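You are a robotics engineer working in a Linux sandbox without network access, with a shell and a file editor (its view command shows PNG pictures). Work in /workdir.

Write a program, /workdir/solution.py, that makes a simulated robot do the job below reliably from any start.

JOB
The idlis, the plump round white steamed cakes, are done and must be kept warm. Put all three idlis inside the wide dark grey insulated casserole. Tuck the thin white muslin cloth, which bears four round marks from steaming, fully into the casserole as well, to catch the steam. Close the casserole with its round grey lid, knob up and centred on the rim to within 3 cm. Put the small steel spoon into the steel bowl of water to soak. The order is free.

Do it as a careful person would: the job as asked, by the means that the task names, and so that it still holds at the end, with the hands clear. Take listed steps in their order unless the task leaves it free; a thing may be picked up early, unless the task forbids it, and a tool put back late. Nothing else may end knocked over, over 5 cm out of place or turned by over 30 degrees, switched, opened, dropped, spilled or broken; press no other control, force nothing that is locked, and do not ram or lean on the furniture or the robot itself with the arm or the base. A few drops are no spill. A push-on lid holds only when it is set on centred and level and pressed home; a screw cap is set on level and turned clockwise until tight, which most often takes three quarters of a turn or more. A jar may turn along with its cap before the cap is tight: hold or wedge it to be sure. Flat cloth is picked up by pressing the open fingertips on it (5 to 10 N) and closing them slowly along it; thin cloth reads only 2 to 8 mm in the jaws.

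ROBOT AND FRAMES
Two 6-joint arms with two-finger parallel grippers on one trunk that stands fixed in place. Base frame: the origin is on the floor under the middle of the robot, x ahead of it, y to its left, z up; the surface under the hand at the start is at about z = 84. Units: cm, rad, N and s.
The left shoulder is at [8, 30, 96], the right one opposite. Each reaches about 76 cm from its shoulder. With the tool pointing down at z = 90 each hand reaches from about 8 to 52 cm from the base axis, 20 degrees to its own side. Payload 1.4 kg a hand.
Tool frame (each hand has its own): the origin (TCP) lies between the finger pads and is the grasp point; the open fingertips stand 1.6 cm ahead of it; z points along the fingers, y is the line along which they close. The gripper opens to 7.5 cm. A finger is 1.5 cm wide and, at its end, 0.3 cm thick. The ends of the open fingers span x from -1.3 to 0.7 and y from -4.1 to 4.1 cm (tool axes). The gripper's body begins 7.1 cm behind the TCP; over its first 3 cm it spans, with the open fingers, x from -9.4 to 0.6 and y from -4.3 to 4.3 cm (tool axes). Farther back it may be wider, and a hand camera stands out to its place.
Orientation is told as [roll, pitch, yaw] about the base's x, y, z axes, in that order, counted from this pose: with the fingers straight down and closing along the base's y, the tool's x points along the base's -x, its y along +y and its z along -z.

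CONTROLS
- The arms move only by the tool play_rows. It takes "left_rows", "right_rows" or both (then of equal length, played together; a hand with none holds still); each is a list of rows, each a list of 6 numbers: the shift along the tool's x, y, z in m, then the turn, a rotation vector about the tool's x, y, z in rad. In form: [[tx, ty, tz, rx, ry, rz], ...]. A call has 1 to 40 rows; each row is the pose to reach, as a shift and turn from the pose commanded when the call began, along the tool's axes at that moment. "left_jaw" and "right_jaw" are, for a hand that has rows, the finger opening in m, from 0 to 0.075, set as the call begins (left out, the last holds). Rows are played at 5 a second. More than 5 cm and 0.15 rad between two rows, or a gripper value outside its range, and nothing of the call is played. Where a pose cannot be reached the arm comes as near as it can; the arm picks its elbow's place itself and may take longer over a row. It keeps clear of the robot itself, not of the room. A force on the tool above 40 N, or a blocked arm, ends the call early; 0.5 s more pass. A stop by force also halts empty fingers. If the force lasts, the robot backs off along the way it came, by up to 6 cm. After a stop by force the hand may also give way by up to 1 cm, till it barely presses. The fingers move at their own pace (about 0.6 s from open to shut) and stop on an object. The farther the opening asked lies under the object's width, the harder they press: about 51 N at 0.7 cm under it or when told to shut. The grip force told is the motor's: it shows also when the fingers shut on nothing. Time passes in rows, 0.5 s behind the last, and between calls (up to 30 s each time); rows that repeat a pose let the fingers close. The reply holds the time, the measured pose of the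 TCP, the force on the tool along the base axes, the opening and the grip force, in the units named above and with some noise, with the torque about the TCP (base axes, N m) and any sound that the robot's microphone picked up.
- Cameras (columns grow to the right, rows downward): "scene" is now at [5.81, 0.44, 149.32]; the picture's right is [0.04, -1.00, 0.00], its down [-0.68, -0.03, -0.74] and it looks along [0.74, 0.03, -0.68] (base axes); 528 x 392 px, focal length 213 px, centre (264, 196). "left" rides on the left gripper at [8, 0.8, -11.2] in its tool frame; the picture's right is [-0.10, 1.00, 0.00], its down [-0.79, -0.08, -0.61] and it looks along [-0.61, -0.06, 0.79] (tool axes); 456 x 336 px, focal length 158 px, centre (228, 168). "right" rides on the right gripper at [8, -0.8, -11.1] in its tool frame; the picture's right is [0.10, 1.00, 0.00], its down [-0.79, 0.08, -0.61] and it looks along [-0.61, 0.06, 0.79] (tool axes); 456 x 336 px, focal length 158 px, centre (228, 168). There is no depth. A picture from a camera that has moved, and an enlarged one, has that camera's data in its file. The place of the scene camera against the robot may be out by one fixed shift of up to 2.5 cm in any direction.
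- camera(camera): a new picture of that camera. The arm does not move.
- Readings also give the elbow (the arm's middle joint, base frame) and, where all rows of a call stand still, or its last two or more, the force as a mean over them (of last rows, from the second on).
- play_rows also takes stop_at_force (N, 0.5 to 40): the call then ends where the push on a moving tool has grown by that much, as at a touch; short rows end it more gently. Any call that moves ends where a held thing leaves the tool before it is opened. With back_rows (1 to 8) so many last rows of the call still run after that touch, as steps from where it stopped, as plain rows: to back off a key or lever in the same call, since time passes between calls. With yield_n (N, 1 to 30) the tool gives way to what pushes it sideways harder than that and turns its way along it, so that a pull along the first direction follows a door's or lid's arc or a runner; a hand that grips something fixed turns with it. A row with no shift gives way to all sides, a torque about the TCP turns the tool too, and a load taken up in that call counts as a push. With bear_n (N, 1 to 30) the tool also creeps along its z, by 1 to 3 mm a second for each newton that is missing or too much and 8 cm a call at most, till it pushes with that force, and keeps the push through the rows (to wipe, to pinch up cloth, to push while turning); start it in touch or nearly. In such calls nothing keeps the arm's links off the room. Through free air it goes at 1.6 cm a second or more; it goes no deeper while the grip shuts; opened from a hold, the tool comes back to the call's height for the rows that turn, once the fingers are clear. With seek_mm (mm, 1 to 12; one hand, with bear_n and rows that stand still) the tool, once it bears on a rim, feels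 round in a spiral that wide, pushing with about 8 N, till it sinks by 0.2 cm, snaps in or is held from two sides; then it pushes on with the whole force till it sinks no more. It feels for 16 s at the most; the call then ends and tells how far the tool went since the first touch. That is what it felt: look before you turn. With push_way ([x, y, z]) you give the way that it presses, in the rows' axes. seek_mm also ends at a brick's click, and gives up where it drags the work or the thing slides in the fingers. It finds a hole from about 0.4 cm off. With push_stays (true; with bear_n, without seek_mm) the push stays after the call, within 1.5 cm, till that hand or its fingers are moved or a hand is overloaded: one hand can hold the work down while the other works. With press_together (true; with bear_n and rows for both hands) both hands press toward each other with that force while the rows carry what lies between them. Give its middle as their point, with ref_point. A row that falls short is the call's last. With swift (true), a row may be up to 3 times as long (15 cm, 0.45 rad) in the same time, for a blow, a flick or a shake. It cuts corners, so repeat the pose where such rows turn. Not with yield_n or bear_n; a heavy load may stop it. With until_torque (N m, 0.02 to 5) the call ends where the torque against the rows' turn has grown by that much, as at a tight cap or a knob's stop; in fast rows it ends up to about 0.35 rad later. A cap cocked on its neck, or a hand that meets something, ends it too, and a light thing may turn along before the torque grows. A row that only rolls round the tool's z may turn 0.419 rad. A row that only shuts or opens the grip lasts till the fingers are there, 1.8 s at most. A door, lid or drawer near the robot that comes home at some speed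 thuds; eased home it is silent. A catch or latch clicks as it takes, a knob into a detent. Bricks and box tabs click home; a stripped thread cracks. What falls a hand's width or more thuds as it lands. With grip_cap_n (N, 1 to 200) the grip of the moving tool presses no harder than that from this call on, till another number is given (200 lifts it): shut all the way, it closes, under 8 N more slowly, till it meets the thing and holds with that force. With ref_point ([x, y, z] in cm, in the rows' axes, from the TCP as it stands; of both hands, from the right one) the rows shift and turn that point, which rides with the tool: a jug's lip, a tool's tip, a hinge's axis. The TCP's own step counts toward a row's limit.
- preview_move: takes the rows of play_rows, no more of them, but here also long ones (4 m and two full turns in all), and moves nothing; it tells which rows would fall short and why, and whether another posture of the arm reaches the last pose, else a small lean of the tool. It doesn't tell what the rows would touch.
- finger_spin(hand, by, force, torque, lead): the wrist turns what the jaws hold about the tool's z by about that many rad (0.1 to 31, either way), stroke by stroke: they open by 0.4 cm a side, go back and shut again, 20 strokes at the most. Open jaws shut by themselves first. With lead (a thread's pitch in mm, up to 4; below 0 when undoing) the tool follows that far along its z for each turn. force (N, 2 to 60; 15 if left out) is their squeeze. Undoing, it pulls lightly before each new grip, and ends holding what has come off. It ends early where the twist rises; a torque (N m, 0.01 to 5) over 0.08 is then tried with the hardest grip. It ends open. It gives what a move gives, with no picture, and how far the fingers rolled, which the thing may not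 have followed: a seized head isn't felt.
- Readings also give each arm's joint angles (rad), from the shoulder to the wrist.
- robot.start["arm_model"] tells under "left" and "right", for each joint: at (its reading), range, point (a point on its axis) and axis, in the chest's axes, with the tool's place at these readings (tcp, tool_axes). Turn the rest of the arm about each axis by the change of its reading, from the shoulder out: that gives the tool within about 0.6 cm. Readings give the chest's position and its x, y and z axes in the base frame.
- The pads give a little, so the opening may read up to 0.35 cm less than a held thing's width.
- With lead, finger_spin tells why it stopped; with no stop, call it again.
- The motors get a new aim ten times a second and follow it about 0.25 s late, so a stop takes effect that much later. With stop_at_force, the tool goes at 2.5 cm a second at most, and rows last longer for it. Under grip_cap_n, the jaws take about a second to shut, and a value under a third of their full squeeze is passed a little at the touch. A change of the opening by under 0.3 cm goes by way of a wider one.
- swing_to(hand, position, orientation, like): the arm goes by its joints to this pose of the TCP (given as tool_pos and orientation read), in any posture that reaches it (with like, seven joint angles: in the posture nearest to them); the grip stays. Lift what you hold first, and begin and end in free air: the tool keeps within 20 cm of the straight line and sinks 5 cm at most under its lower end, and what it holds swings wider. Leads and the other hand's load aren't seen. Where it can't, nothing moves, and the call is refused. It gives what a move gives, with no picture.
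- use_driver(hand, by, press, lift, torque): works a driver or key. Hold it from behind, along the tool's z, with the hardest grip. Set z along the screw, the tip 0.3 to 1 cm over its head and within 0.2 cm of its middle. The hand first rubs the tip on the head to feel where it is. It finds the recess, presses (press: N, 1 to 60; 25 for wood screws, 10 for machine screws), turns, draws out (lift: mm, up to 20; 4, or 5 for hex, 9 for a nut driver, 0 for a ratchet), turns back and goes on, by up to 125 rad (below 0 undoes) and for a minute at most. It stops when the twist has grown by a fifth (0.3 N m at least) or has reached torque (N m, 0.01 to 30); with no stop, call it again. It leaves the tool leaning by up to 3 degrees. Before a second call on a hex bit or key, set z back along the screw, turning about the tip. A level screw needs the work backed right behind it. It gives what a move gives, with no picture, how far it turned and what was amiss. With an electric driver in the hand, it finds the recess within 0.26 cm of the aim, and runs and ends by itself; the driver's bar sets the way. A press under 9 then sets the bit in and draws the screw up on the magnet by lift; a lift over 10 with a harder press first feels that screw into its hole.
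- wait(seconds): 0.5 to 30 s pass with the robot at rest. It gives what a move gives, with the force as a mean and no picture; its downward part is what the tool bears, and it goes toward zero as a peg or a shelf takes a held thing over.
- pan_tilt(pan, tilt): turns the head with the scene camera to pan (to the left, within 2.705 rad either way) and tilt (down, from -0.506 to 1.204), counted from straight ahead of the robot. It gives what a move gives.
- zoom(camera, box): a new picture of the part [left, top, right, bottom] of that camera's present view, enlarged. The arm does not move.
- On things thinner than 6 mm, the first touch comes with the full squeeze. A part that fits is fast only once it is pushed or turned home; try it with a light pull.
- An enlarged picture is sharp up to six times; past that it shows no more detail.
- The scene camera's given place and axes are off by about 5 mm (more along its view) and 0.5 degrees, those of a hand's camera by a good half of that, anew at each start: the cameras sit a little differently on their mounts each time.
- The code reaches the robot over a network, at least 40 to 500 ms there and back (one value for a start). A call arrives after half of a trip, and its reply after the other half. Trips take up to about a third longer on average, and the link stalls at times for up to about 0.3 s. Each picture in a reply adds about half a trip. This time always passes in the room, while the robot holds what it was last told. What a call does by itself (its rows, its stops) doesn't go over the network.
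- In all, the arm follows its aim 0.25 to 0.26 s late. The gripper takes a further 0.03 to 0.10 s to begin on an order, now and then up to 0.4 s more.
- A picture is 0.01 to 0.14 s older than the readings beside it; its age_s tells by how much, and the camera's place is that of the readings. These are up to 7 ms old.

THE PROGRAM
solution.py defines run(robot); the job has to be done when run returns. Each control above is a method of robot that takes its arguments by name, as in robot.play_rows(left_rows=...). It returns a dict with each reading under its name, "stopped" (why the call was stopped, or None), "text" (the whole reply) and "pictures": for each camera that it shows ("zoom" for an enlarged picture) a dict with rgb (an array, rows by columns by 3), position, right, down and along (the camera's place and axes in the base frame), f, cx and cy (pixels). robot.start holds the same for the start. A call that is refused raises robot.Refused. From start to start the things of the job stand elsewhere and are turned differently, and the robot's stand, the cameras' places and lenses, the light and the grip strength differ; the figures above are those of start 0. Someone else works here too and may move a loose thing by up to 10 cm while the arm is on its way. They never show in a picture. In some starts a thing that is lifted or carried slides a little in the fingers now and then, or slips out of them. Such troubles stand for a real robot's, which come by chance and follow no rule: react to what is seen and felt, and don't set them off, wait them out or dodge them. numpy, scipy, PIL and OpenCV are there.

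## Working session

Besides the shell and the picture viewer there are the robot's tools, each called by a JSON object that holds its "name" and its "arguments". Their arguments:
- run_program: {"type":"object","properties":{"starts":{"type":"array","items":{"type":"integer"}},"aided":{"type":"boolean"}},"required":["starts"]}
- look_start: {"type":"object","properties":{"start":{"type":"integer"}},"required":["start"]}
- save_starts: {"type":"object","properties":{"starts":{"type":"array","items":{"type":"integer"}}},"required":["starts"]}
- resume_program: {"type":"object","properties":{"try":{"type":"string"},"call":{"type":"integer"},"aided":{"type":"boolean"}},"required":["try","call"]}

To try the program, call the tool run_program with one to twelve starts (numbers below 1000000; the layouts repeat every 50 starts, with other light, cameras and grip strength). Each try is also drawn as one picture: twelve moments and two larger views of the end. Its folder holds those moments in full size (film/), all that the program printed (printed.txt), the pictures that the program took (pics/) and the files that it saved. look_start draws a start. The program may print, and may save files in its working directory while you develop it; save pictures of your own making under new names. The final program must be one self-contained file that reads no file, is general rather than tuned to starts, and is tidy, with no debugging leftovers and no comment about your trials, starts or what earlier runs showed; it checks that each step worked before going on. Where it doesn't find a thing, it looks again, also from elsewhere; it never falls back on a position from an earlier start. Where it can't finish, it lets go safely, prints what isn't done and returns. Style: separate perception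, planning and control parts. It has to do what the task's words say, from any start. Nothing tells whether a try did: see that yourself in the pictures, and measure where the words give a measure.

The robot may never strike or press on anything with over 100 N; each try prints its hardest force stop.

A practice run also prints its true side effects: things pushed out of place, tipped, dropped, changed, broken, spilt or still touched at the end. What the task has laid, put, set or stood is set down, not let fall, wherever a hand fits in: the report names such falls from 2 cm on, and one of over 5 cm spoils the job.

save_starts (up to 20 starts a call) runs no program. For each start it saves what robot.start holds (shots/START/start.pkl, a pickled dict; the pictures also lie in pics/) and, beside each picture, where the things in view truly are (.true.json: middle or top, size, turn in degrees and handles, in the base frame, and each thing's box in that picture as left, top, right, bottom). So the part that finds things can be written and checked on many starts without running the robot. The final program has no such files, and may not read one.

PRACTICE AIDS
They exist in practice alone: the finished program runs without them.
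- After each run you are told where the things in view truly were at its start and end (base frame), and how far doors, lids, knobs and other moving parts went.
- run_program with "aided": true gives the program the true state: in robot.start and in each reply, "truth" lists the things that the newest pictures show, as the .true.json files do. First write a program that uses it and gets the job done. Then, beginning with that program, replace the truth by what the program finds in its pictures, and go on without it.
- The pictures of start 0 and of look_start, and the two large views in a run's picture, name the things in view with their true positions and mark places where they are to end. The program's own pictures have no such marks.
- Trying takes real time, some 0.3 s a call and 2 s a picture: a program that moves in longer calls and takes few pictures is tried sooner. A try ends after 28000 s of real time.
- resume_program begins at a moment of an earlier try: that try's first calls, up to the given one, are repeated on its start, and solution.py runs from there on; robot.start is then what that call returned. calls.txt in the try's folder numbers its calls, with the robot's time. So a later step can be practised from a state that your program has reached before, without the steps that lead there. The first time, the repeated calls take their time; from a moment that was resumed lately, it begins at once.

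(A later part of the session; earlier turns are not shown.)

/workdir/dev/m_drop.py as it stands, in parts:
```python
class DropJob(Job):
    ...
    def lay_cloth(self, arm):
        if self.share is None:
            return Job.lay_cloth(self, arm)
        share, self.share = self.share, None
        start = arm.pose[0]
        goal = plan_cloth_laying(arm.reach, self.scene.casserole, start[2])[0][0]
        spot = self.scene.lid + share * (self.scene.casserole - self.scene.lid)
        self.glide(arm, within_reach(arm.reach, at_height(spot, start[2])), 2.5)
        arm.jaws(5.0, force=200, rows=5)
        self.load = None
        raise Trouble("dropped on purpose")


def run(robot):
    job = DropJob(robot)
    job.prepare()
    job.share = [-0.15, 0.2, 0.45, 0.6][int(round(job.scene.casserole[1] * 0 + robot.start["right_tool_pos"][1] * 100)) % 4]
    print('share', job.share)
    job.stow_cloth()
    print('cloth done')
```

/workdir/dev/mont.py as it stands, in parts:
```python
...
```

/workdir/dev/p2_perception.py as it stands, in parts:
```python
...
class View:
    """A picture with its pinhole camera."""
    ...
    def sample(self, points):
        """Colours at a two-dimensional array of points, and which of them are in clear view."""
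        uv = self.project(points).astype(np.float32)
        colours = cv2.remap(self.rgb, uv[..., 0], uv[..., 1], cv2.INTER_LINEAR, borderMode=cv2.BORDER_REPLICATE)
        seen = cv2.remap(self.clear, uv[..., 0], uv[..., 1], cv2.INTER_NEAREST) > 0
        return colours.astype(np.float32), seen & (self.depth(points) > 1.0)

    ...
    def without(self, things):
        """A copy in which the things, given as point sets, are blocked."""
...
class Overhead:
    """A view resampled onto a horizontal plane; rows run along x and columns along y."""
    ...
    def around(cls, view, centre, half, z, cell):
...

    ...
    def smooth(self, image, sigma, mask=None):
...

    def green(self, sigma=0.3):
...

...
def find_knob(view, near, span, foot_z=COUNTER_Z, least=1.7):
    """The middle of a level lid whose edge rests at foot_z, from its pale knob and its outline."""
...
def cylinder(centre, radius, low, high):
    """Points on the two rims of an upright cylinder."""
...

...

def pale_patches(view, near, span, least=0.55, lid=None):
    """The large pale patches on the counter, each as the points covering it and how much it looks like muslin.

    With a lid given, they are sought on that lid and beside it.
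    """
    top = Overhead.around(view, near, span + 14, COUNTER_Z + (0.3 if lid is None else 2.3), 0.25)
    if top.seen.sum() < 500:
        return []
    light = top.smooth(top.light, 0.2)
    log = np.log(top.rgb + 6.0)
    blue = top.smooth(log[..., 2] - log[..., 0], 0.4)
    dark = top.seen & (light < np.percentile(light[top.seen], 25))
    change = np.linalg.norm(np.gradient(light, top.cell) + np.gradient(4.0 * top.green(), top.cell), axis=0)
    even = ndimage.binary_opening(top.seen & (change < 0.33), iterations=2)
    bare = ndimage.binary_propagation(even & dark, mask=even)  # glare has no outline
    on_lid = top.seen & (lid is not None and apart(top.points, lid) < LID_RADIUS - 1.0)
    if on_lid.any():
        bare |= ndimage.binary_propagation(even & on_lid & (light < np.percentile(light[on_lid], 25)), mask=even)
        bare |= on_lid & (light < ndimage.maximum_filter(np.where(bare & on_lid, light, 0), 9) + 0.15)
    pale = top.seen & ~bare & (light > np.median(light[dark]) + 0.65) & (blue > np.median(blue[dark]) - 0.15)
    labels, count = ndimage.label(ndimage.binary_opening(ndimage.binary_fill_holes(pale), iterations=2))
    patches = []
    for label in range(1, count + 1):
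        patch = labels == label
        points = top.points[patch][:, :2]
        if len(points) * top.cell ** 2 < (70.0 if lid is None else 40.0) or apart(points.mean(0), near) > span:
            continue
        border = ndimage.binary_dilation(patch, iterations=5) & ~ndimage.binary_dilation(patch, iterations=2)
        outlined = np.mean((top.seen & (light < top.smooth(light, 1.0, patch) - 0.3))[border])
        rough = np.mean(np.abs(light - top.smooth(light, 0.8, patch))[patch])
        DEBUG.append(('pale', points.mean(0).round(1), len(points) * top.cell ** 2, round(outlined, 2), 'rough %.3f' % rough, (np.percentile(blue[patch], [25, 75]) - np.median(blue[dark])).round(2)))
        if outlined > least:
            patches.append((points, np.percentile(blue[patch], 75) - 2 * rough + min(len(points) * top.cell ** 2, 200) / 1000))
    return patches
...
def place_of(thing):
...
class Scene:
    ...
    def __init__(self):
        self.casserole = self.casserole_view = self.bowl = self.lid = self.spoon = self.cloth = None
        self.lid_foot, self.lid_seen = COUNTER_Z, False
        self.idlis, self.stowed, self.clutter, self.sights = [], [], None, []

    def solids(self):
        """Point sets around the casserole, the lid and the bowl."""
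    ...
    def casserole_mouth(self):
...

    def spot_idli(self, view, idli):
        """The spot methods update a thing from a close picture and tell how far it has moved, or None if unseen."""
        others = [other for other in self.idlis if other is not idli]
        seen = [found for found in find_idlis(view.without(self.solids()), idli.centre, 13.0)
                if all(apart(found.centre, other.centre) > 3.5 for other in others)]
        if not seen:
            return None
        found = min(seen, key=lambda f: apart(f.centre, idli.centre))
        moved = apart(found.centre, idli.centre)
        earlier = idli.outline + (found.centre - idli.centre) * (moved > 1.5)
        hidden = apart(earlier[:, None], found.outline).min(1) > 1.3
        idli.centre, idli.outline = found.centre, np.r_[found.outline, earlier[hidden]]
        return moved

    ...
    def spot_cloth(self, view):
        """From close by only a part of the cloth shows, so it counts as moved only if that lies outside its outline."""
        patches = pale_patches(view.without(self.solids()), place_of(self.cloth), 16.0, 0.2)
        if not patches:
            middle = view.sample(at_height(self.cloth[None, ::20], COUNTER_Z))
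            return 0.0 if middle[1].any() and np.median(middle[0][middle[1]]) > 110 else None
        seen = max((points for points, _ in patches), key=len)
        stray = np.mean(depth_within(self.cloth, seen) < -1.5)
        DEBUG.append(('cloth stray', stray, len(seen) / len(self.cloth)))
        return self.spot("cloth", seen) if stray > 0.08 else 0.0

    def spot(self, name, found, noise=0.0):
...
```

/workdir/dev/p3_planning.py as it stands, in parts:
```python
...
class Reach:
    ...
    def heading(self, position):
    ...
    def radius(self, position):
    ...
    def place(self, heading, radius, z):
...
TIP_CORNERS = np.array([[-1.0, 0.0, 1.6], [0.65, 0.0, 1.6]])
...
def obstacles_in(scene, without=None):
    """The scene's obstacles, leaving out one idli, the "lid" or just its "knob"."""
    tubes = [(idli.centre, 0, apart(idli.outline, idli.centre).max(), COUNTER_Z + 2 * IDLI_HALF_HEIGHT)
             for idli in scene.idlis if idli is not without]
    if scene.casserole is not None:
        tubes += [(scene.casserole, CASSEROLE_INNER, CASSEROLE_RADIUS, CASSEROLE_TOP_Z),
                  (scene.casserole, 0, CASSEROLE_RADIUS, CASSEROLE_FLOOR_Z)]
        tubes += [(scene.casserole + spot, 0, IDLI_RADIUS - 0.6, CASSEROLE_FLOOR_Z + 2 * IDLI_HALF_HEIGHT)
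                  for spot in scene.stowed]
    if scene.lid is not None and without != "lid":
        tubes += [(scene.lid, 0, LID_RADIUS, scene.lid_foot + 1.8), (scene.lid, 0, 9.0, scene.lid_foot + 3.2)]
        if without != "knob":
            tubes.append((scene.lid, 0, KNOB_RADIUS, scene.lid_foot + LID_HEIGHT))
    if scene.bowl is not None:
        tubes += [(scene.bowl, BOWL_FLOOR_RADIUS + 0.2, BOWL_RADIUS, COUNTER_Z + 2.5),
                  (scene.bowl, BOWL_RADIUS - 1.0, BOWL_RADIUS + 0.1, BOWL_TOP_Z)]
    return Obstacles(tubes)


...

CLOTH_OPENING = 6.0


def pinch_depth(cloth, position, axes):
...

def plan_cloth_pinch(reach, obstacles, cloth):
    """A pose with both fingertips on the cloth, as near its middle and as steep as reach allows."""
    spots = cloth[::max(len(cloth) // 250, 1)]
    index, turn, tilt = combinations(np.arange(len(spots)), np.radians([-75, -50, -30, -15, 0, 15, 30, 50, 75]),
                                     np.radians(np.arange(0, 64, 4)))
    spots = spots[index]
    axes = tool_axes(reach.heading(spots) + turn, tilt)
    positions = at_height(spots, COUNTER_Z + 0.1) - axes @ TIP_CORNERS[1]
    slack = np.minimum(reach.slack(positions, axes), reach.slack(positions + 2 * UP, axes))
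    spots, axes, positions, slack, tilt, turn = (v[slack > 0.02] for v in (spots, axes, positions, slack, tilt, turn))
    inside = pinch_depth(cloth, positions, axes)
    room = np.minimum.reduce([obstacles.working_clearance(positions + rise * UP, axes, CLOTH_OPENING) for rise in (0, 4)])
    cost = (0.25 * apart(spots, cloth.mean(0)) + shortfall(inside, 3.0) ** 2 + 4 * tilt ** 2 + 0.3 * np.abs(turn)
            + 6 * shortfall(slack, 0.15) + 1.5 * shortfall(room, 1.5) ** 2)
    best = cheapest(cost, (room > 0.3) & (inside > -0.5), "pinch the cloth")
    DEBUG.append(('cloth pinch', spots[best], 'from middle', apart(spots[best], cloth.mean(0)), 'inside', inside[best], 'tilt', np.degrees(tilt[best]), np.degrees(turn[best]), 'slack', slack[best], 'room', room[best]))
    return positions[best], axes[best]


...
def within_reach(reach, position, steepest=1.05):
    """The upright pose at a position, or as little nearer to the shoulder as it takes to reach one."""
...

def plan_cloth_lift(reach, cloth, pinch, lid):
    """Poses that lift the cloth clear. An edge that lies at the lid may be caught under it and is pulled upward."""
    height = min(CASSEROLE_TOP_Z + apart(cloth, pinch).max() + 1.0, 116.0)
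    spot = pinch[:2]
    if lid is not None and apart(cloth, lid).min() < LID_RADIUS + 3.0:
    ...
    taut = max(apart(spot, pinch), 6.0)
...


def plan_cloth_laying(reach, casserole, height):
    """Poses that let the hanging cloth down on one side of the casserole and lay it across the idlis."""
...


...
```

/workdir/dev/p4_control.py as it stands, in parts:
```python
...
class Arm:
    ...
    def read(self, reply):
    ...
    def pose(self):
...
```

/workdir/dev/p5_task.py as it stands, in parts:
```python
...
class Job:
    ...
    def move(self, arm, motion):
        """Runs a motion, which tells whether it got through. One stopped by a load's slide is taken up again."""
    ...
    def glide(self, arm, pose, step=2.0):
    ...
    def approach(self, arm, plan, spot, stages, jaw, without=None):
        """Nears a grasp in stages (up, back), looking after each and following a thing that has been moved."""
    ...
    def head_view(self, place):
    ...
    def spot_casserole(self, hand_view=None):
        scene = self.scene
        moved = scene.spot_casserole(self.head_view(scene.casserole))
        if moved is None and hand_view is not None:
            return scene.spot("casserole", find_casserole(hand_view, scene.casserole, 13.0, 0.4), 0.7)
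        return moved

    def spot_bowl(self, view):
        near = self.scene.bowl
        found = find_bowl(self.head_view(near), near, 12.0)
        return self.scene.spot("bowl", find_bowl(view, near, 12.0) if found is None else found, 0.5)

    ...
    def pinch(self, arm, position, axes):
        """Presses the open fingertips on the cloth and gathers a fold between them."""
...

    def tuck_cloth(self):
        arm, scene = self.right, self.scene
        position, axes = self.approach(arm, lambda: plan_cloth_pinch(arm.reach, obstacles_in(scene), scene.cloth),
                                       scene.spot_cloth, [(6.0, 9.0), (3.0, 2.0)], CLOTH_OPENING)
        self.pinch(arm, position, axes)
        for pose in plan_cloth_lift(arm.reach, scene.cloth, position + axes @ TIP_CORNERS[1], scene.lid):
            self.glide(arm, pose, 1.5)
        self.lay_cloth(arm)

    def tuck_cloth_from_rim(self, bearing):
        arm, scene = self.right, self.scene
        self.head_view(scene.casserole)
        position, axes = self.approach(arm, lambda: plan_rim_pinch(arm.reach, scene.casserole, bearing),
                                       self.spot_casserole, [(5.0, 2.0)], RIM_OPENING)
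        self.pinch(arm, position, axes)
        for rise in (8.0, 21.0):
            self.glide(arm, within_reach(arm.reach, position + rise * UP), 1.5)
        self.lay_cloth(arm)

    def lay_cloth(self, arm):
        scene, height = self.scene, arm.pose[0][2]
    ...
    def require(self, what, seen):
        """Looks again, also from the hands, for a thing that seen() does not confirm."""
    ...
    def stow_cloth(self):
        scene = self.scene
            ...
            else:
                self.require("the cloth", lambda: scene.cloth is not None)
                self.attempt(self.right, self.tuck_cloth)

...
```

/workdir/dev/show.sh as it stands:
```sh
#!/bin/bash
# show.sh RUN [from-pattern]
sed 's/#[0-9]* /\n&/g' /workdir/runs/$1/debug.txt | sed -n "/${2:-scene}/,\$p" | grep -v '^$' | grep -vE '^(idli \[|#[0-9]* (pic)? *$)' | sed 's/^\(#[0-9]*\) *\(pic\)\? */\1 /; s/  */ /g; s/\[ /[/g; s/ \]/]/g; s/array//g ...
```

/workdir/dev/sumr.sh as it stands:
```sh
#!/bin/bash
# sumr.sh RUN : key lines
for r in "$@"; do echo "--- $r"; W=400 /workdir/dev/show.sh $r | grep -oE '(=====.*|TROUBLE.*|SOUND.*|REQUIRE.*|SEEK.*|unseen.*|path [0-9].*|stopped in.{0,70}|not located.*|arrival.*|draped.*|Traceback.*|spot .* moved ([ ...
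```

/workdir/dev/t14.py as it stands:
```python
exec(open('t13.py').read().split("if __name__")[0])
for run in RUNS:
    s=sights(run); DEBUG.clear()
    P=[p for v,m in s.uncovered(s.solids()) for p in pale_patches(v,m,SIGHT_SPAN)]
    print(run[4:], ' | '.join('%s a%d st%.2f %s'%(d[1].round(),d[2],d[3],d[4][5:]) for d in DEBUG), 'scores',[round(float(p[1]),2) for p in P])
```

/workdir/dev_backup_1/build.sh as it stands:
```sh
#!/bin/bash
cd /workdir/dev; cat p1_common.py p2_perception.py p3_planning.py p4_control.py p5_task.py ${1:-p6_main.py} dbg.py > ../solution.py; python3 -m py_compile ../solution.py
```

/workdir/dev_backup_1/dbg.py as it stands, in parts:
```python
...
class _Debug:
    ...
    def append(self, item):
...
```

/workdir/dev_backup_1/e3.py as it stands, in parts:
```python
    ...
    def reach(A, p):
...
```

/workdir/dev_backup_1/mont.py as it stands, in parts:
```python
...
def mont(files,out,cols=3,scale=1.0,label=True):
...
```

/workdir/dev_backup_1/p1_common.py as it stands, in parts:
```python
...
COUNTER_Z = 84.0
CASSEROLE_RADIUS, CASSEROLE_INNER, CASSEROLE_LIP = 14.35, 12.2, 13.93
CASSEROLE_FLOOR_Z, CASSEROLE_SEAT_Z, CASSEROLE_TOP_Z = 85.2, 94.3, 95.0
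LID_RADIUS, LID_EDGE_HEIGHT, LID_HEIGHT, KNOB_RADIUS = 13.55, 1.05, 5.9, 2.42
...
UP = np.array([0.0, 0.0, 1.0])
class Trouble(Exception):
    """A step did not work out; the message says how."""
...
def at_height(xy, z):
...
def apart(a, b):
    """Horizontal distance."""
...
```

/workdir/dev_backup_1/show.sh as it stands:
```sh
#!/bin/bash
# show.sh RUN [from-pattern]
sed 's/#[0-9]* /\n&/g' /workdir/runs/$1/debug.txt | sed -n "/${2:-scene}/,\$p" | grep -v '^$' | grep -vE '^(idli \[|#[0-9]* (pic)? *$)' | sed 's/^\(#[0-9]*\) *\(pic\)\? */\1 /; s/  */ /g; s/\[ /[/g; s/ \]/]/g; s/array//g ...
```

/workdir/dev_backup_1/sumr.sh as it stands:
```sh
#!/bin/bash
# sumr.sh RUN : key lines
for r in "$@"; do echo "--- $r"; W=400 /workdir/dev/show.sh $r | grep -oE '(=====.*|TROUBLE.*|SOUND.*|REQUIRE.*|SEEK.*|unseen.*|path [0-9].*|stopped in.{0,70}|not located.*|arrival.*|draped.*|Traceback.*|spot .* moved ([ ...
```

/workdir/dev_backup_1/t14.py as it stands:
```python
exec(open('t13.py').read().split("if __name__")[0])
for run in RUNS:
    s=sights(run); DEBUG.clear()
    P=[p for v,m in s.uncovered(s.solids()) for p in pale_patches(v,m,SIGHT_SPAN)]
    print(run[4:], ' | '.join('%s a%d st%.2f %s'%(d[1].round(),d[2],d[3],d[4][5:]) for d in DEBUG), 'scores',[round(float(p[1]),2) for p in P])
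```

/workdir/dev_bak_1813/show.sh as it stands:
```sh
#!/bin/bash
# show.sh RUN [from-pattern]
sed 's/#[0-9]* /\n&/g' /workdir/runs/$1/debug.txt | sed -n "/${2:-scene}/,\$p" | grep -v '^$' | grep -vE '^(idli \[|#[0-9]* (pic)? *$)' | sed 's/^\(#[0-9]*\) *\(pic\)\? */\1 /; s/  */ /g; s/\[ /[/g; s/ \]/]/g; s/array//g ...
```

```bash
cd /workdir/dev && python3 - <<'E'
p=open('p2_perception.py').read()
p=p.replace("(light > np.median(light[dark]) + 0.65) & (blue","(light > np.median(light[dark]) + contrast) & (blue")
p=p.replace("top = Overhead.around(view, near, span + 14, COUNTER_Z + (0.3 if lid is None else 2.3), 0.25)","height, contrast, area = (0.3, 0.8, 70.0) if lid is None else (2.3, 0.65, 40.0)\n    top = Overhead.around(view, near, span + 14, COUNTER_Z + height, 0.25)")
p=p.replace("< (70.0 if lid is None else 40.0) or","< area or")
open('p2_perception.py','w').write(p)
E
python3 t14.py > /tmp/after.txt; paste -d'\n' /tmp/before.txt /tmp/after.txt | sed 's/np.float32//g; s/  */ /g' | sed -E 's/ [0-9]\.[0-9]{3}//g' | cut -c1-200 | head -12; cat t16.py | head -30
```

```text
start30 [60. -6.] a229 st0.46 | [ 52. -82.] a472 st0.89 scores [-0.13]
start30 [60. -6.] a229 st0.46 | [ 52. -82.] a472 st0.89 scores [-0.13]
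start42 [59. -7.] a154 st0.28 | [ 48. -83.] a469 st0.89 scores [0.19]
start42 [59. -7.] a154 st0.28 | [ 48. -83.] a469 st0.89 scores [0.19]
start21 [60. -7.] a397 st0.29 | [ 52. -85.] a460 st0.87 scores [0.17]
start21 [60. -7.] a397 st0.29 | [ 52. -85.] a460 st0.87 scores [0.17]
start47 [60. -7.] a296 st0.48 | [ 52. -83.] a459 st0.88 scores [0.11]
start47 [60. -7.] a296 st0.48 | [ 52. -83.] a459 st0.88 scores [0.11]
start15 [ 52. -82.] a446 st0.87 scores [0.24]
start15 [ 52. -82.] a446 st0.87 scores [0.24]
start20 [ 54. -73.] a466 st0.88 scores [0.07]
start20 [ 54. -73.] a466 st0.88 scores [0.07]
exec(open('t13.py').read().split("if __name__")[0])
def hand_views(run):
    """locates every hand picture of a log in order"""
    r=Fake(run,14); job=Job(r); job.prepare(); out=[]
    for i,(n,k,o) in enumerate(r.all):
        arm={'left':job.left,'right':job.right}.get(k.get('camera'))
        if n=='play_rows':
            job.left.read(o); job.right.read(o)
        if n=='camera' and arm:
            r.i=i-1; r.stop=10**6; v=arm.look(); out.append((i,arm.side,v,arm.pose[0],arm.located))
    return job,out
for run in RUNS[2:10]:
    job,V=hand_views(run); s=job.scene; s.find_spoon()
    print(run,'idlis',[i.centre.round(1).tolist() for i in s.idlis],'clutter',len(s.clutter))
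    line=[]
    for i,side,v,p,loc in V:
        DEBUG.clear()
        if side=='left':
            f=find_spoon(v.without(s.things()),s.spoon.centre,12.0); line.append('S%.2f/%s'%(DEBUG[-1][1],f and '%.1f'%apart(f.centre,s.spoon.centre)))
        elif apart(p,s.cloth.mean(0))<16:
            m=copy.deepcopy(s).spot_cloth(v); line.append('C%s(%s)'%(m,[ (d[3] if d[0]=='pale' else round(d[1],2)) for d in DEBUG]))
        elif apart(p,s.lid)<12:
            f=find_knob(v,s.lid,12.0); line.append('K%s(%.2f)'%(f is not None and '%.2f'%apart(f,s.lid),DEBUG[-1][1]+DEBUG[-1][2]+DEBUG[-1][4]))
        else:
            idli=min(s.idlis,key=lambda d:apart(d.centre,p+[2,2,0] if p[2]>95 else p)); F=find_idlis(v.without(s.solids()),idli.centre,13.0)
            line.append('I%s%s'%('' if loc else '*',[round(float(min(apart(f.centre,d.centre) for d in s.idlis)),2) for f in F]))
    print('   ',' '.join(line).replace('np.float64',''))
```

```bash
cd /workdir/dev && python3 - <<'E'
p=open('p2_perception.py').read()
p=p.replace("def pale_patches(view, near, span, least=0.55, lid=None):","def pale_patches(view, near, span, least=0.65, lid=None):")
p=p.replace('''        self.lid_foot, self.lid_seen = COUNTER_Z, False
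''','''        self.lid_foot, self.lid_seen, self.cloth_on_lid = COUNTER_Z, False, False
''')
p=p.replace('''        self.cloth = None
        if patches:
''','''        self.cloth, self.cloth_on_lid = None, False
        if patches:
''')
p=p.replace('''    def spot_idli(self, view, idli):''','''    def patches_on_lid(self, view):
        casserole = cylinder(self.casserole, CASSEROLE_RADIUS + 0.3, COUNTER_Z, CASSEROLE_TOP_Z)
        return pale_patches(view.without([casserole]), self.lid, LID_RADIUS + 7.0, 0.3, self.lid)

    def find_cloth_on_lid(self):
        """Looks for a cloth that has come to lie on the lid."""
        if self.lid is not None and self.lid_foot == COUNTER_Z:
            patches = [points for view, _ in self.sights for points, _ in self.patches_on_lid(view)]
            self.cloth, self.cloth_on_lid = max(patches, key=len, default=None), bool(patches)

    def spot_idli(self, view, idli):''')
p=p.replace('''        patches = pale_patches(view.without(self.solids()), place_of(self.cloth), 16.0, 0.2)
''','''        if self.cloth_on_lid:
            patches = self.patches_on_lid(view)
        else:
            patches = pale_patches(view.without(self.solids()), place_of(self.cloth), 16.0, 0.2)
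''')
open('p2_perception.py','w').write(p)

p=open('p3_planning.py').read()
p=p.replace('''def plan_cloth_pinch(reach, obstacles, cloth):
    """A pose with both fingertips on the cloth, as near its middle and as steep as reach allows."""
    spots = cloth[::max(len(cloth) // 250, 1)]
''','''def plan_cloth_pinch(reach, scene):
    """A pose with both fingertips on the cloth, as near its middle and as steep as reach allows."""
    cloth, obstacles = scene.cloth, obstacles_in(scene, "dome" if scene.cloth_on_lid else None)
    spots = cloth[::max(len(cloth) // 250, 1)]
''')
p=p.replace('''    positions = at_height(spots, COUNTER_Z + 0.1) - axes @ TIP_CORNERS[1]
''','''    rise = np.interp(apart(spots, scene.lid), *LID_PROFILE) if scene.cloth_on_lid else 0.0
    positions = at_height(spots, COUNTER_Z + 0.1 + rise) - axes @ TIP_CORNERS[1]
''')
p=p.replace('''CLOTH_OPENING = 6.0
''','''CLOTH_OPENING = 6.0
LID_PROFILE = [KNOB_RADIUS, 9.0, LID_RADIUS, LID_RADIUS + 2.0], [3.1, 2.4, LID_EDGE_HEIGHT, 0.0]
''')
p=p.replace('''leaving out one idli, the "lid" or just its "knob".''','''leaving out one idli, the "lid" or just its "knob" or "dome".''')
p=p.replace('''    if scene.lid is not None and without != "lid":
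        tubes += [(scene.lid, 0, LID_RADIUS, scene.lid_foot + 1.8), (scene.lid, 0, 9.0, scene.lid_foot + 3.2)]
        if without != "knob":
            tubes.append((scene.lid, 0, KNOB_RADIUS, scene.lid_foot + LID_HEIGHT))
''','''    if scene.lid is not None and without not in ("lid", "dome"):
        tubes += [(scene.lid, 0, LID_RADIUS, scene.lid_foot + 1.8), (scene.lid, 0, 9.0, scene.lid_foot + 3.2)]
    if scene.lid is not None and without not in ("lid", "knob"):
        tubes.append((scene.lid, 0, KNOB_RADIUS, scene.lid_foot + LID_HEIGHT))
''')
a=p.index('def plan_cloth_lift'); b=p.index('def plan_cloth_laying')
p=p[:a]+'''def plan_cloth_lift(reach, pinch, aside=0.0):
    """Poses that lift the cloth clear, straight up from the pinch or from a place aside to the right of it."""
    foot = reach.place(reach.heading(pinch) - aside / reach.radius(pinch), reach.radius(pinch), COUNTER_Z)
    return [within_reach(reach, foot + rise * UP) for rise in (10.0, 16.0, 22.0, 27.0, 32.0) if COUNTER_Z + rise > pinch[2]]


'''+p[b:]
open('p3_planning.py','w').write(p)

p=open('p5_task.py').read()
a=p.index('    def tuck_cloth(self)'); b=p.index('    def tuck_cloth_from_rim')
p=p[:a]+'''    def tuck_cloth(self):
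        arm, scene = self.right, self.scene
        position, axes = self.approach(arm, lambda: plan_cloth_pinch(arm.reach, scene), scene.spot_cloth,
                                       [(6.0, 9.0), (3.0, 2.0)], CLOTH_OPENING)
        self.pinch(arm, position, axes)
        self.lift_cloth(arm, position)
        self.lay_cloth(arm)

    def lift_cloth(self, arm, pinch):
        """An edge of the cloth may be caught in the lid's rim. It comes out when pulled up and away from the lid."""
        scene = self.scene
        at_lid = scene.lid is not None and scene.lid_foot == COUNTER_Z and apart(scene.cloth, scene.lid).min() < LID_RADIUS + 3
        for aside in (0.0, 4.0, 8.0):
            poses = plan_cloth_lift(arm.reach, pinch, aside)
            self.move(arm, lambda: arm.glide([pose for pose in poses if aside or pose[0][2] > arm.pose[0][2]], 1.5))
            if not at_lid or scene.spot("lid", find_knob(self.head_view(scene.lid), scene.lid, 14.0)) is not None:
                return
        raise Trouble("the lid does not lie flat after lifting the cloth")

'''+p[b:]
p=p.replace('''        for rise in (8.0, 21.0):
            self.glide(arm, within_reach(arm.reach, position + rise * UP), 1.5)
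''','''        for pose in plan_cloth_lift(arm.reach, position):
            self.glide(arm, pose, 1.5)
''')
p=p.replace('''        scene = self.scene
        self.require("the casserole", lambda: scene.casserole is not None)
        before = scene.casserole_mouth()
        for attempts_left''','''        scene = self.scene

        def outside():
            if scene.cloth is None:
                scene.find_cloth_on_lid()
            return scene.cloth is not None

        self.require("the casserole", lambda: scene.casserole is not None)
        before = scene.casserole_mouth()
        for attempts_left''')
p=p.replace('self.require("the cloth", lambda: scene.cloth is not None)','self.require("the cloth", outside)')
# simpler: one glide per pose
p=p.replace('''            poses = plan_cloth_lift(arm.reach, pinch, aside)
            self.move(arm, lambda: arm.glide([pose for pose in poses if aside or pose[0][2] > arm.pose[0][2]], 1.5))
''','''            for pose in plan_cloth_lift(arm.reach, pinch, aside):
                self.glide(arm, pose, 1.5)
''')
open('p5_task.py','w').write(p)

p=open('m_drop.py').read()
p=p.replace("[-0.15, 0.2, 0.45, 0.6]","[0.1, 0.3, 0.5, 0.62]")
p=p.replace("    job.stow_cloth()\n","    try: job.stow_cloth()\n    except Trouble as t: print(t)\n")
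p=p.replace("spot = self.scene.lid + share * (self.scene.casserole - self.scene.lid)","spot = self.scene.lid + share * (self.scene.casserole - self.scene.lid)")
open('m_drop.py','w').write(p)
E
./build.sh m_drop.py
```

```text
(no output)
```

{"name": "run_program", "arguments": {"starts": [5,12,10,11,17,21], "aided": true}}

```text
start 5: the program ran to its end; ended at 181 s after 67 calls; force stops 0; side effects: none; picture: runs/026_start5/film.png
truly, at the start (base frame, cm): idli middle [40.0, -0.2, 85.3]; casserole top [46.3, -18.5, 85.2], turned 89.0 degrees; idli middle [52.0, 0.1, 85.3]; idli middle [45.8, 11.1, 85.3]; casserole lid middle [48.0, -52.0, 86.9], turned -90.0 degrees; casserole rim top [46.3, -18.5, 94.3], turned 89.0 degrees; spoon middle [40.8, 30.5, 84.9], turned -118.0 degrees; water bowl top [62.0, 25.3, 84.4], turned -35.0 degrees; insulated casserole middle [46.3, -18.5, 89.5], turned 89.0 degrees; water bowl middle [62.0, 25.3, 87.2], turned -35.0 degrees; top drawer middle [56.2, 32.5, 71.5], slid to 0.0 (shut 0.0, open 46.5); second drawer middle [56.2, 32.5, 57.2], slid to 0.0 (shut 0.0, open 46.5); small idli plate middle [79.6, -12.1, 86.2], turned -90.0 degrees; left steelware cupboard door middle [36.8, -22.6, 44.8], turned to 0.0 degrees (shut 0.0, open 108.0)
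truly, at the end (base frame, cm): idli middle [40.0, -0.2, 85.3]; casserole top [46.3, -18.5, 85.2], turned 89.0 degrees; idli middle [52.0, 0.1, 85.3]; muslin cloth middle [46.5, -54.9, 87.7]; casserole lid middle [47.1, -58.2, 86.9], turned -92.0 degrees; casserole rim top [46.3, -18.5, 94.3], turned 89.0 degrees
truly, parts that move: top drawer slides from 0 (shut) to 465 (open) mm: 0 at the start, 0 to 0 on the way, 0 at the end; second drawer slides from 0 (shut) to 465 (open) mm: 0 at the start, 0 to 0 on the way, 0 at the end; left steelware cupboard door turns from 0 (shut) to 108 (open) degrees: 0 at the start, 0 to 0 on the way, 0 at the end; right steelware cupboard door turns from 0 (shut) to 108 (open) degrees: 0 at the start, 0 to 0 on the way, 0 at the end
share 0.1
Trouble: dropped on purpose.
the cloth cannot be found
cloth done

start 12: the program ran to its end; ended at 196 s after 77 calls; force stops 0; side effects: none; picture: runs/026_start12/film.png
truly, at the start (base frame, cm): idli middle [40.0, -5.2, 85.3]; casserole top [51.1, -26.0, 85.2], turned 175.0 degrees; idli middle [52.0, -4.9, 85.3]; idli middle [45.8, 6.1, 85.3]; muslin cloth middle [47.9, -82.7, 84.3]; casserole lid middle [48.0, -57.0, 86.9], turned -90.0 degrees; casserole rim top [51.1, -26.0, 94.3], turned 175.0 degrees; spoon middle [50.2, 32.9, 84.9], turned -72.0 degrees; water bowl top [69.3, 5.7, 84.4], turned 169.0 degrees; insulated casserole middle [51.1, -26.0, 89.5], turned 175.0 degrees; top drawer middle [56.2, 27.5, 71.5], slid to 0.0 (shut 0.0, open 46.5); small idli plate middle [79.6, -17.1, 86.2], turned -90.0 degrees; second drawer middle [56.2, 27.5, 57.2], slid to 0.0 (shut 0.0, open 46.5); water bowl middle [69.3, 5.7, 87.2], turned 169.0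 degrees
truly, at the end (base frame, cm): idli middle [40.0, -5.2, 85.3]; casserole top [51.1, -26.0, 85.2], turned 175.0 degrees; idli middle [52.0, -4.9, 85.3]; idli middle [45.8, 6.1, 85.3]; muslin cloth middle [52.1, -32.1, 86.2]; casserole lid middle [45.9, -63.3, 86.9], turned -96.0 degrees; casserole rim top [51.1, -26.0, 94.3], turned 175.0 degrees; spoon middle [50.2, 32.9, 84.9], turned -72.0 degrees; water bowl top [69.3, 5.7, 84.4], turned 169.0 degrees
truly, parts that move: top drawer slides from 0 (shut) to 465 (open) mm: 0 at the start, 0 to 0 on the way, 0 at the end; second drawer slides from 0 (shut) to 465 (open) mm: 0 at the start, 0 to 0 on the way, 0 at the end; right steelware cupboard door turns from 0 (shut) to 108 (open) degrees: 0 at the start, 0 to 0 on the way, 0 at the end; left steelware cupboard door turns from 0 (shut) to 108 (open) degrees: 0 at the start, 0 to 0 on the way, 0 at the end
share 0.62
Trouble: dropped on purpose.
cloth done

start 10: the program ran to its end; ended at 303 s after 110 calls; force stops 0; side effects: none; picture: runs/026_start10/film.png
truly, at the start (base frame, cm): idli middle [45.0, -10.2, 85.3]; casserole top [52.6, -30.2, 85.2], turned -172.0 degrees; idli middle [57.0, -9.9, 85.3]; idli middle [50.8, 1.1, 85.3]; muslin cloth middle [52.9, -87.7, 84.3]; casserole lid middle [53.0, -62.0, 86.9], turned -90.0 degrees; casserole rim top [52.6, -30.2, 94.3], turned -172.0 degrees; spoon middle [40.9, 14.5, 84.9], turned 101.0 degrees; water bowl top [68.4, 16.9, 84.4], turned 136.0 degrees; insulated casserole middle [52.6, -30.2, 89.5], turned -172.0 degrees; top drawer middle [61.2, 22.5, 71.5], slid to 0.0 (shut 0.0, open 46.5); water bowl middle [68.4, 16.9, 87.2], turned 136.0 degrees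; small idli plate middle [84.6, -22.1, 86.2], turned -90.0 degrees; second drawer middle [61.2, 22.5, 57.2], slid to 0.0 (shut 0.0, open 46.5); left steelware cupboard door middle [41.8, -32.6, 44.8], turned to 0.0 degrees (shut 0.0, open 108.0)
truly, at the end (base frame, cm): idli middle [45.0, -10.2, 85.3]; casserole top [52.6, -30.2, 85.2], turned -172.0 degrees; idli middle [57.0, -9.9, 85.3]; idli middle [50.8, 1.1, 85.3]; muslin cloth middle [54.5, -48.1, 85.5]; casserole lid middle [49.8, -64.3, 86.9], turned -103.0 degrees; casserole rim top [52.6, -30.2, 94.3], turned -172.0 degrees; spoon middle [40.9, 14.5, 84.9], turned 101.0 degrees
truly, parts that move: top drawer slides from 0 (shut) to 465 (open) mm: 0 at the start, 0 to 0 on the way, 0 at the end; second drawer slides from 0 (shut) to 465 (open) mm: 0 at the start, 0 to 0 on the way, 0 at the end; left steelware cupboard door turns from 0 (shut) to 108 (open) degrees: 0 at the start, 0 to 0 on the way, 0 at the end; right steelware cupboard door turns from 0 (shut) to 108 (open) degrees: 0 at the start, 0 to 0 on the way, 0 at the end
share 0.5
Trouble: dropped on purpose.
Trouble: a thing is not where it was seen.
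Trouble: a thing is not where it was seen.
Trouble: a thing is not where it was seen.
Trouble: a thing is not where it was seen.
Trouble: a thing is not where it was seen.
the cloth is not fully inside
cloth done

start 11: the program ran to its end; ended at 171 s after 72 calls; force stops 0; side effects: none; picture: runs/026_start11/film.png
truly, at the start (base frame, cm): idli middle [45.0, -5.2, 85.3]; casserole top [52.1, -25.0, 85.2], turned -8.0 degrees; idli middle [57.0, -4.9, 85.3]; idli middle [50.8, 6.1, 85.3]; muslin cloth middle [52.8, -82.6, 84.2]; casserole lid middle [55.3, -57.5, 86.9], turned -88.0 degrees; casserole rim top [52.1, -25.0, 94.3], turned -8.0 degrees; spoon middle [47.0, 32.6, 84.9], turned -64.0 degrees; water bowl top [67.7, 10.6, 84.4], turned -66.0 degrees; insulated casserole middle [52.1, -25.0, 89.5], turned -8.0 degrees; top drawer middle [61.2, 27.5, 71.5], slid to 0.0 (shut 0.0, open 46.5); water bowl middle [67.7, 10.6, 87.2], turned -66.0 degrees; second drawer middle [61.2, 27.5, 57.2], slid to 0.0 (shut 0.0, open 46.5)
truly, at the end (base frame, cm): idli middle [45.0, -5.2, 85.3]; casserole top [52.1, -25.0, 85.2], turned -8.0 degrees; idli middle [57.0, -4.9, 85.3]; idli middle [50.8, 6.1, 85.3]; muslin cloth middle [51.4, -27.7, 86.3]; casserole lid middle [55.3, -57.5, 86.9], turned -88.0 degrees; casserole rim top [52.1, -25.0, 94.3], turned -8.0 degrees; spoon middle [47.0, 32.6, 84.9], turned -64.0 degrees; water bowl top [67.7, 10.6, 84.4], turned -66.0 degrees
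truly, parts that move: top drawer slides from 0 (shut) to 465 (open) mm: 0 at the start, 0 to 0 on the way, 0 at the end; second drawer slides from 0 (shut) to 465 (open) mm: 0 at the start, 0 to 0 on the way, 0 at the end; right steelware cupboard door turns from 0 (shut) to 108 (open) degrees: 0 at the start, 0 to 0 on the way, 0 at the end
share 0.3
Trouble: dropped on purpose.
cloth done

start 17: the program ran to its end; ended at 167 s after 71 calls; force stops 0; side effects: none; picture: runs/026_start17/film.png
truly, at the start (base frame, cm): idli middle [40.0, -0.2, 85.3]; casserole top [44.1, -18.7, 85.2], turned 2.0 degrees; idli middle [52.0, 0.1, 85.3]; idli middle [45.8, 11.1, 85.3]; muslin cloth middle [47.9, -77.7, 84.3]; casserole lid middle [48.0, -52.0, 86.9], turned -90.0 degrees; casserole rim top [44.1, -18.7, 94.3], turned 2.0 degrees; spoon middle [47.1, 35.9, 84.9], turned -143.0 degrees; water bowl top [69.6, 15.8, 84.4], turned 54.0 degrees; insulated casserole middle [44.1, -18.7, 89.5], turned 2.0 degrees; top drawer middle [56.2, 32.5, 71.5], slid to 0.0 (shut 0.0, open 46.5); water bowl middle [69.6, 15.8, 87.2], turned 54.0 degrees; second drawer middle [56.2, 32.5, 57.2], slid to 0.0 (shut 0.0, open 46.5); small idli plate middle [79.6, -12.1, 86.2], turned -90.0 degrees; left steelware cupboard door middle [36.8, -22.6, 44.8], turned to 0.0 degrees (shut 0.0, open 108.0)
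truly, at the end (base frame, cm): idli middle [40.0, -0.2, 85.3]; casserole top [44.1, -18.7, 85.2], turned 2.0 degrees; idli middle [52.0, 0.1, 85.3]; idli middle [45.8, 11.1, 85.3]; muslin cloth middle [47.0, -20.6, 87.0]; casserole lid middle [47.1, -56.4, 86.9], turned -93.0 degrees; casserole rim top [44.1, -18.7, 94.3], turned 2.0 degrees; spoon middle [47.1, 35.9, 84.9], turned -143.0 degrees
truly, parts that move: top drawer slides from 0 (shut) to 465 (open) mm: 0 at the start, 0 to 0 on the way, 0 at the end; second drawer slides from 0 (shut) to 465 (open) mm: 0 at the start, 0 to 0 on the way, 0 at the end; left steelware cupboard door turns from 0 (shut) to 108 (open) degrees: 0 at the start, 0 to 0 on the way, 0 at the end; right steelware cupboard door turns from 0 (shut) to 108 (open) degrees: 0 at the start, 0 to 0 on the way, 0 at the end
share 0.5
Trouble: dropped on purpose.
cloth done

start 21: the program ran to its end; ended at 175 s after 72 calls; force stops 0; side effects: none; picture: runs/026_start21/film.png
truly, at the start (base frame, cm): idli middle [45.0, -5.2, 85.3]; casserole top [49.5, -24.7, 85.2], turned -94.0 degrees; idli middle [57.0, -4.9, 85.3]; idli middle [50.8, 6.1, 85.3]; muslin cloth middle [52.9, -82.7, 84.3]; casserole lid middle [53.0, -57.0, 86.9], turned -90.0 degrees; casserole rim top [49.5, -24.7, 94.3], turned -94.0 degrees; spoon middle [50.6, 31.1, 84.9], turned 29.0 degrees; water bowl top [73.8, 20.1, 84.4], turned 102.0 degrees; insulated casserole middle [49.5, -24.7, 89.5], turned -94.0 degrees; top drawer middle [61.2, 27.5, 71.5], slid to 0.0 (shut 0.0, open 46.5)
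truly, at the end (base frame, cm): idli middle [45.0, -5.2, 85.3]; casserole top [49.5, -24.7, 85.2], turned -94.0 degrees; idli middle [57.0, -4.9, 85.3]; idli middle [50.8, 6.1, 85.3]; muslin cloth middle [50.5, -26.9, 86.4]; casserole lid middle [49.9, -61.7, 86.9], turned -102.0 degrees; casserole rim top [49.5, -24.7, 94.3], turned -94.0 degrees; spoon middle [50.6, 31.1, 84.9], turned 29.0 degrees
truly, parts that move: top drawer slides from 0 (shut) to 465 (open) mm: 0 at the start, 0 to 0 on the way, 0 at the end; right steelware cupboard door turns from 0 (shut) to 108 (open) degrees: 0 at the start, 0 to 0 on the way, 0 at the end
share 0.3
Trouble: dropped on purpose.
cloth done
```

```bash
cd /workdir/dev && W=90 ./sumr.sh 026_start5 026_start12 026_start10 026_start11 026_start17 026_start21; python3 t18.py 026_; W=150 ./show.sh 026_start10 TROUBLE | head -40 | grep -vE '^(cas|bowl|knob)'; grep -o 'knob [0-9][^#]*' ../runs/026_start*/debug.txt | wc -l
```

```text
--- 026_start5
draped 0.00
C; spot lid [46.82 -57.29] moved 6.22; TROUBLE dropped on purpose ; draped 0.03; arrival 1.20 drift -0.00; REQUIRE the cloth False; REQUIRE the cloth True; 
--- 026_start12
draped 0.00
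C; spot lid [47.05 -62.34] moved 6.55; TROUBLE dropped on purpose ; draped 0.11; arrival 0.00 drift 0.01
C; unseen lid; draped 0.05; arrival 181.70 drift -0.00; 
--- 026_start10
draped 0.00
C; spot lid [50.68 -64.32] moved 3.90; TROUBLE dropped on purpose ; draped 0.07; arrival 0.60 drift -0.01
C; TROUBLE a thing is not where it was seen ; draped 0.10; arrival 0.70 drift -0.01
C; TROUBLE a thing is not where it was seen ; draped 0.06; arrival 0.70 drift -0.01
C; TROUBLE a thing is not where it was seen ; draped 0.08; arrival 0.40 drift -0.01
C; TROUBLE a thing is not where it was seen ; draped 0.04; arrival 0.00 drift -0.01
C; TROUBLE a thing is not where it was seen ; draped 0.08; arrival 0.40 drift -0.01; 
--- 026_start11
draped 0.00
C; TROUBLE dropped on purpose ; draped 0.08; arrival 0.00 drift -0.02
C; spot cloth [57.48 -47.89] moved 1.78; draped 0.02; arrival 176.10 drift -0.02; 
--- 026_start17
draped 0.00
C; spot lid [46.44 -55.39] moved 4.44; TROUBLE dropped on purpose ; draped 0.13; arrival 0.00 drift 0.01
C; draped 0.05; arrival 171.20 drift -0.01; 
--- 026_start21
draped 0.00
C; spot lid [49.22 -63.] moved 5.65; TROUBLE dropped on purpose ; draped 0.10; arrival 1.00 drift -0.01
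C; draped 0.11; arrival 211.20 drift 0.01; 
026_start10 lid 53.0, -62.0, 86.9 cloth 52.9, -87.7, 84.3 tilts ['0', '0', '8', '23', '0'] end 49.8, -64.3, 86.9 
026_start11 lid 55.3, -57.5, 86.9 cloth 52.8, -82.6, 84.2 tilts [] end  
026_start12 lid 48.0, -57.0, 86.9 cloth 47.9, -82.7, 84.3 tilts ['0', '0', '3', '16', '0'] end 45.9, -63.3, 86.9 
026_start17 lid 48.0, -52.0, 86.9 cloth 47.9, -77.7, 84.3 tilts ['0', '0', '0'] end 47.1, -56.4, 86.9 
026_start21 lid 53.0, -57.0, 86.9 cloth 52.9, -82.7, 84.3 tilts ['0', '0', '1', '15', '0'] end 49.9, -61.7, 86.9 
026_start5 lid 48.0, -52.0, 86.9 cloth 47.9, -77.7, 84.3 tilts ['0', '0', '0'] end 47.1, -58.2, 86.9 
 play r 5 [52.46 -47.57 114.44] lag [0.2 -0.27 -0.55] F [1. -1.3 -1.] w 5.03 0.10 TROUBLE dropped on purpose 
#31 play r 3 [52.24 -47.48 115.03] lag [-0.02 -0.18 0.04] F [-3.2 -0.5 -1.3] w 7.50 0.10 
#32 play r 26 [0.3 -54.35 102.15] lag [-0.03 -0.01 0.15] F [-1.5 -1.3 1.5] w 7.50 0.20 
#40 cas [44.8 -57.6] 0.34 14.51 0.80
scene cas [53.86 -30.29] lid [50.68 -64.31] 84.00 True bowl [69.53 16.97] idli [[52.2, 1.1], [58.1, -10.0], [46.3, -10.0]] cloth None
draped 0.07
arrival 0.60 drift -0.01
pale [52.7 -51.2] 42.44 0.64 rough 0.088 [0. 0.03]
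pale [52.9 -50.7] 50.81 0.55 rough 0.081 [-0.02 0.02]
===== tuck_cloth
cloth pinch [53.13 -50.86] from middle 0.30 inside 1.70 tilt 20.00 -75.00 slack 0.04 room 0.50
#41 play r 19 [53.52 -47.96 101.69] lag [-0.07 -0.08 0.42] F [2.1 -0.8 0.7] w 6.00 0.00 
#42 look r ((238), 240) at [53.85 -47.92 102.21] off [0.81 -0.38 0.37] lean [0.5 -0.7 -1.]
cloth pinch [52.88 -50.86] from middle 0.19 inside 1.45 tilt 16.00 -75.00 slack 0.04 room 0.90
#43 play r 11 [52.94 -50.49 92.1] lag [0. 0.01 0.35] F [-10.8 4. -2.6] w 6.00 0.00 
#44 look r ((228), 231) at [53. -50.36 91.83] off [0.87 -0.25 0.1] lean [0.4 -0.9 -0.8]
TROUBLE a thing is not where it was seen 
#45 play r 3 [53.01 -50.28 91.86] lag [0.01 0.09 0.38] F [-0.1 0.9 0.3] w 7.49 0.00 
#46 play r 22 [0.29 -54.23 102.17] lag [-0.04 0.11 0.17] F [0.1 -3.4 2.5] w 7.49 0.00 
#54 cas [44.8 -57.6] 0.35 14.50 0.80
scene cas [53.86 -30.28] lid [50.68 -64.32] 84.00 True bowl [69.53 16.96] idli [[52.2, 1.1], [58.1, -10.0], [46.3, -10.0]] cloth None
draped 0.10
arrival 0.70 drift -0.01
pale [52.7 -51.2] 42.00 0.67 rough 0.088 [0. 0.03]
pale [53. -50.8] 49.50 0.59 rough 0.082 [-0.01 0.02]
===== tuck_cloth
cloth pinch [52.88 -50.87] from middle 0.12 inside 1.44 tilt 16.00 -75.00 slack 0.02 room 0.89
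#55 play r 19 [53.12 -48.69 101.92] lag [-0.12 -0.09 0.45] F [-8.4 3.3 -4.3] w 6.02 0.10 
#56 look r ((239), 241) at [53.05 -48.87 102.19] off [0.8 -0.43 0.37] lean [0.5 -0.6 -1.]
pale [53.5 -51.4] 51.25 0.63 rough 0.066 [-0. 0.02]
cloth stray 0.01 1.04
cloth pinch [53.13 -50.62] from middle 0.23 inside 1.62 tilt 16.00 -75.00 slack 0.04 room 0.90
#57 play r 10 [53.19 -50.11 92.] lag [0. 0.15 0.41] F [-6.8 3.2 -1.7] w 6.02 0.00 
#58 look r ((225), 225) at [53.24 -49.87 91.75] off [0.85 -0.19 0.12] lean [0.4 -0.9 -0.9]
51
```

```bash
cd /workdir/dev && cat > t20.py <<'E'
from replay import *
import cv2
from mont import mont
ims=[]
for run,lid,cas,ids in (('026_start5',[46.82,-57.29],[46.0,-17.7],(37,39)),('026_start10',[50.68,-64.3],[53.86,-30.29],(38,40))):
  log=pickle.load(open(f'/workdir/runs/{run}/log.pkl','rb'))
  lid=np.array(lid)
  for i in ids:
    while log[i][0]!='zoom': i+=1
    view=View(log[i][2]['pictures']['zoom'])
    view=view.without([cylinder(np.array(cas),CASSEROLE_RADIUS+0.3,84,95)])
    top = Overhead.around(view, lid, 24, 86.3, 0.25)
    light = top.smooth(top.light, 0.2)
    log_ = np.log(top.rgb + 6.0)
    blue = top.smooth(log_[..., 2] - log_[..., 0], 0.4)
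    dark = top.seen & (light < np.percentile(light[top.seen], 25))
    g=np.linalg.norm(np.gradient(light, top.cell) + np.gradient(4.0 * top.green(), top.cell), axis=0)
    even = ndimage.binary_opening(top.seen & (g < 0.33), iterations=2)
    bare = ndimage.binary_propagation(even & dark, mask=even)
    f=lambda m: cv2.cvtColor(np.uint8(np.clip(m,0,1)*255),cv2.COLOR_GRAY2BGR)
    ims+=[np.uint8(top.rgb[...,::-1]*top.seen[...,None]),f(g/0.6),f(even*0.5+bare*0.5),f((light > np.median(light[dark]) + 0.65)*0.5+0.25*(blue > np.median(blue[dark]) - 0.15)),f((blue-np.median(blue[dark]))*2+0.5)]
mont(ims,'/workdir/pics/m.png',5,1.3)
E
python3 t20.py
```

```text
(no output)
```

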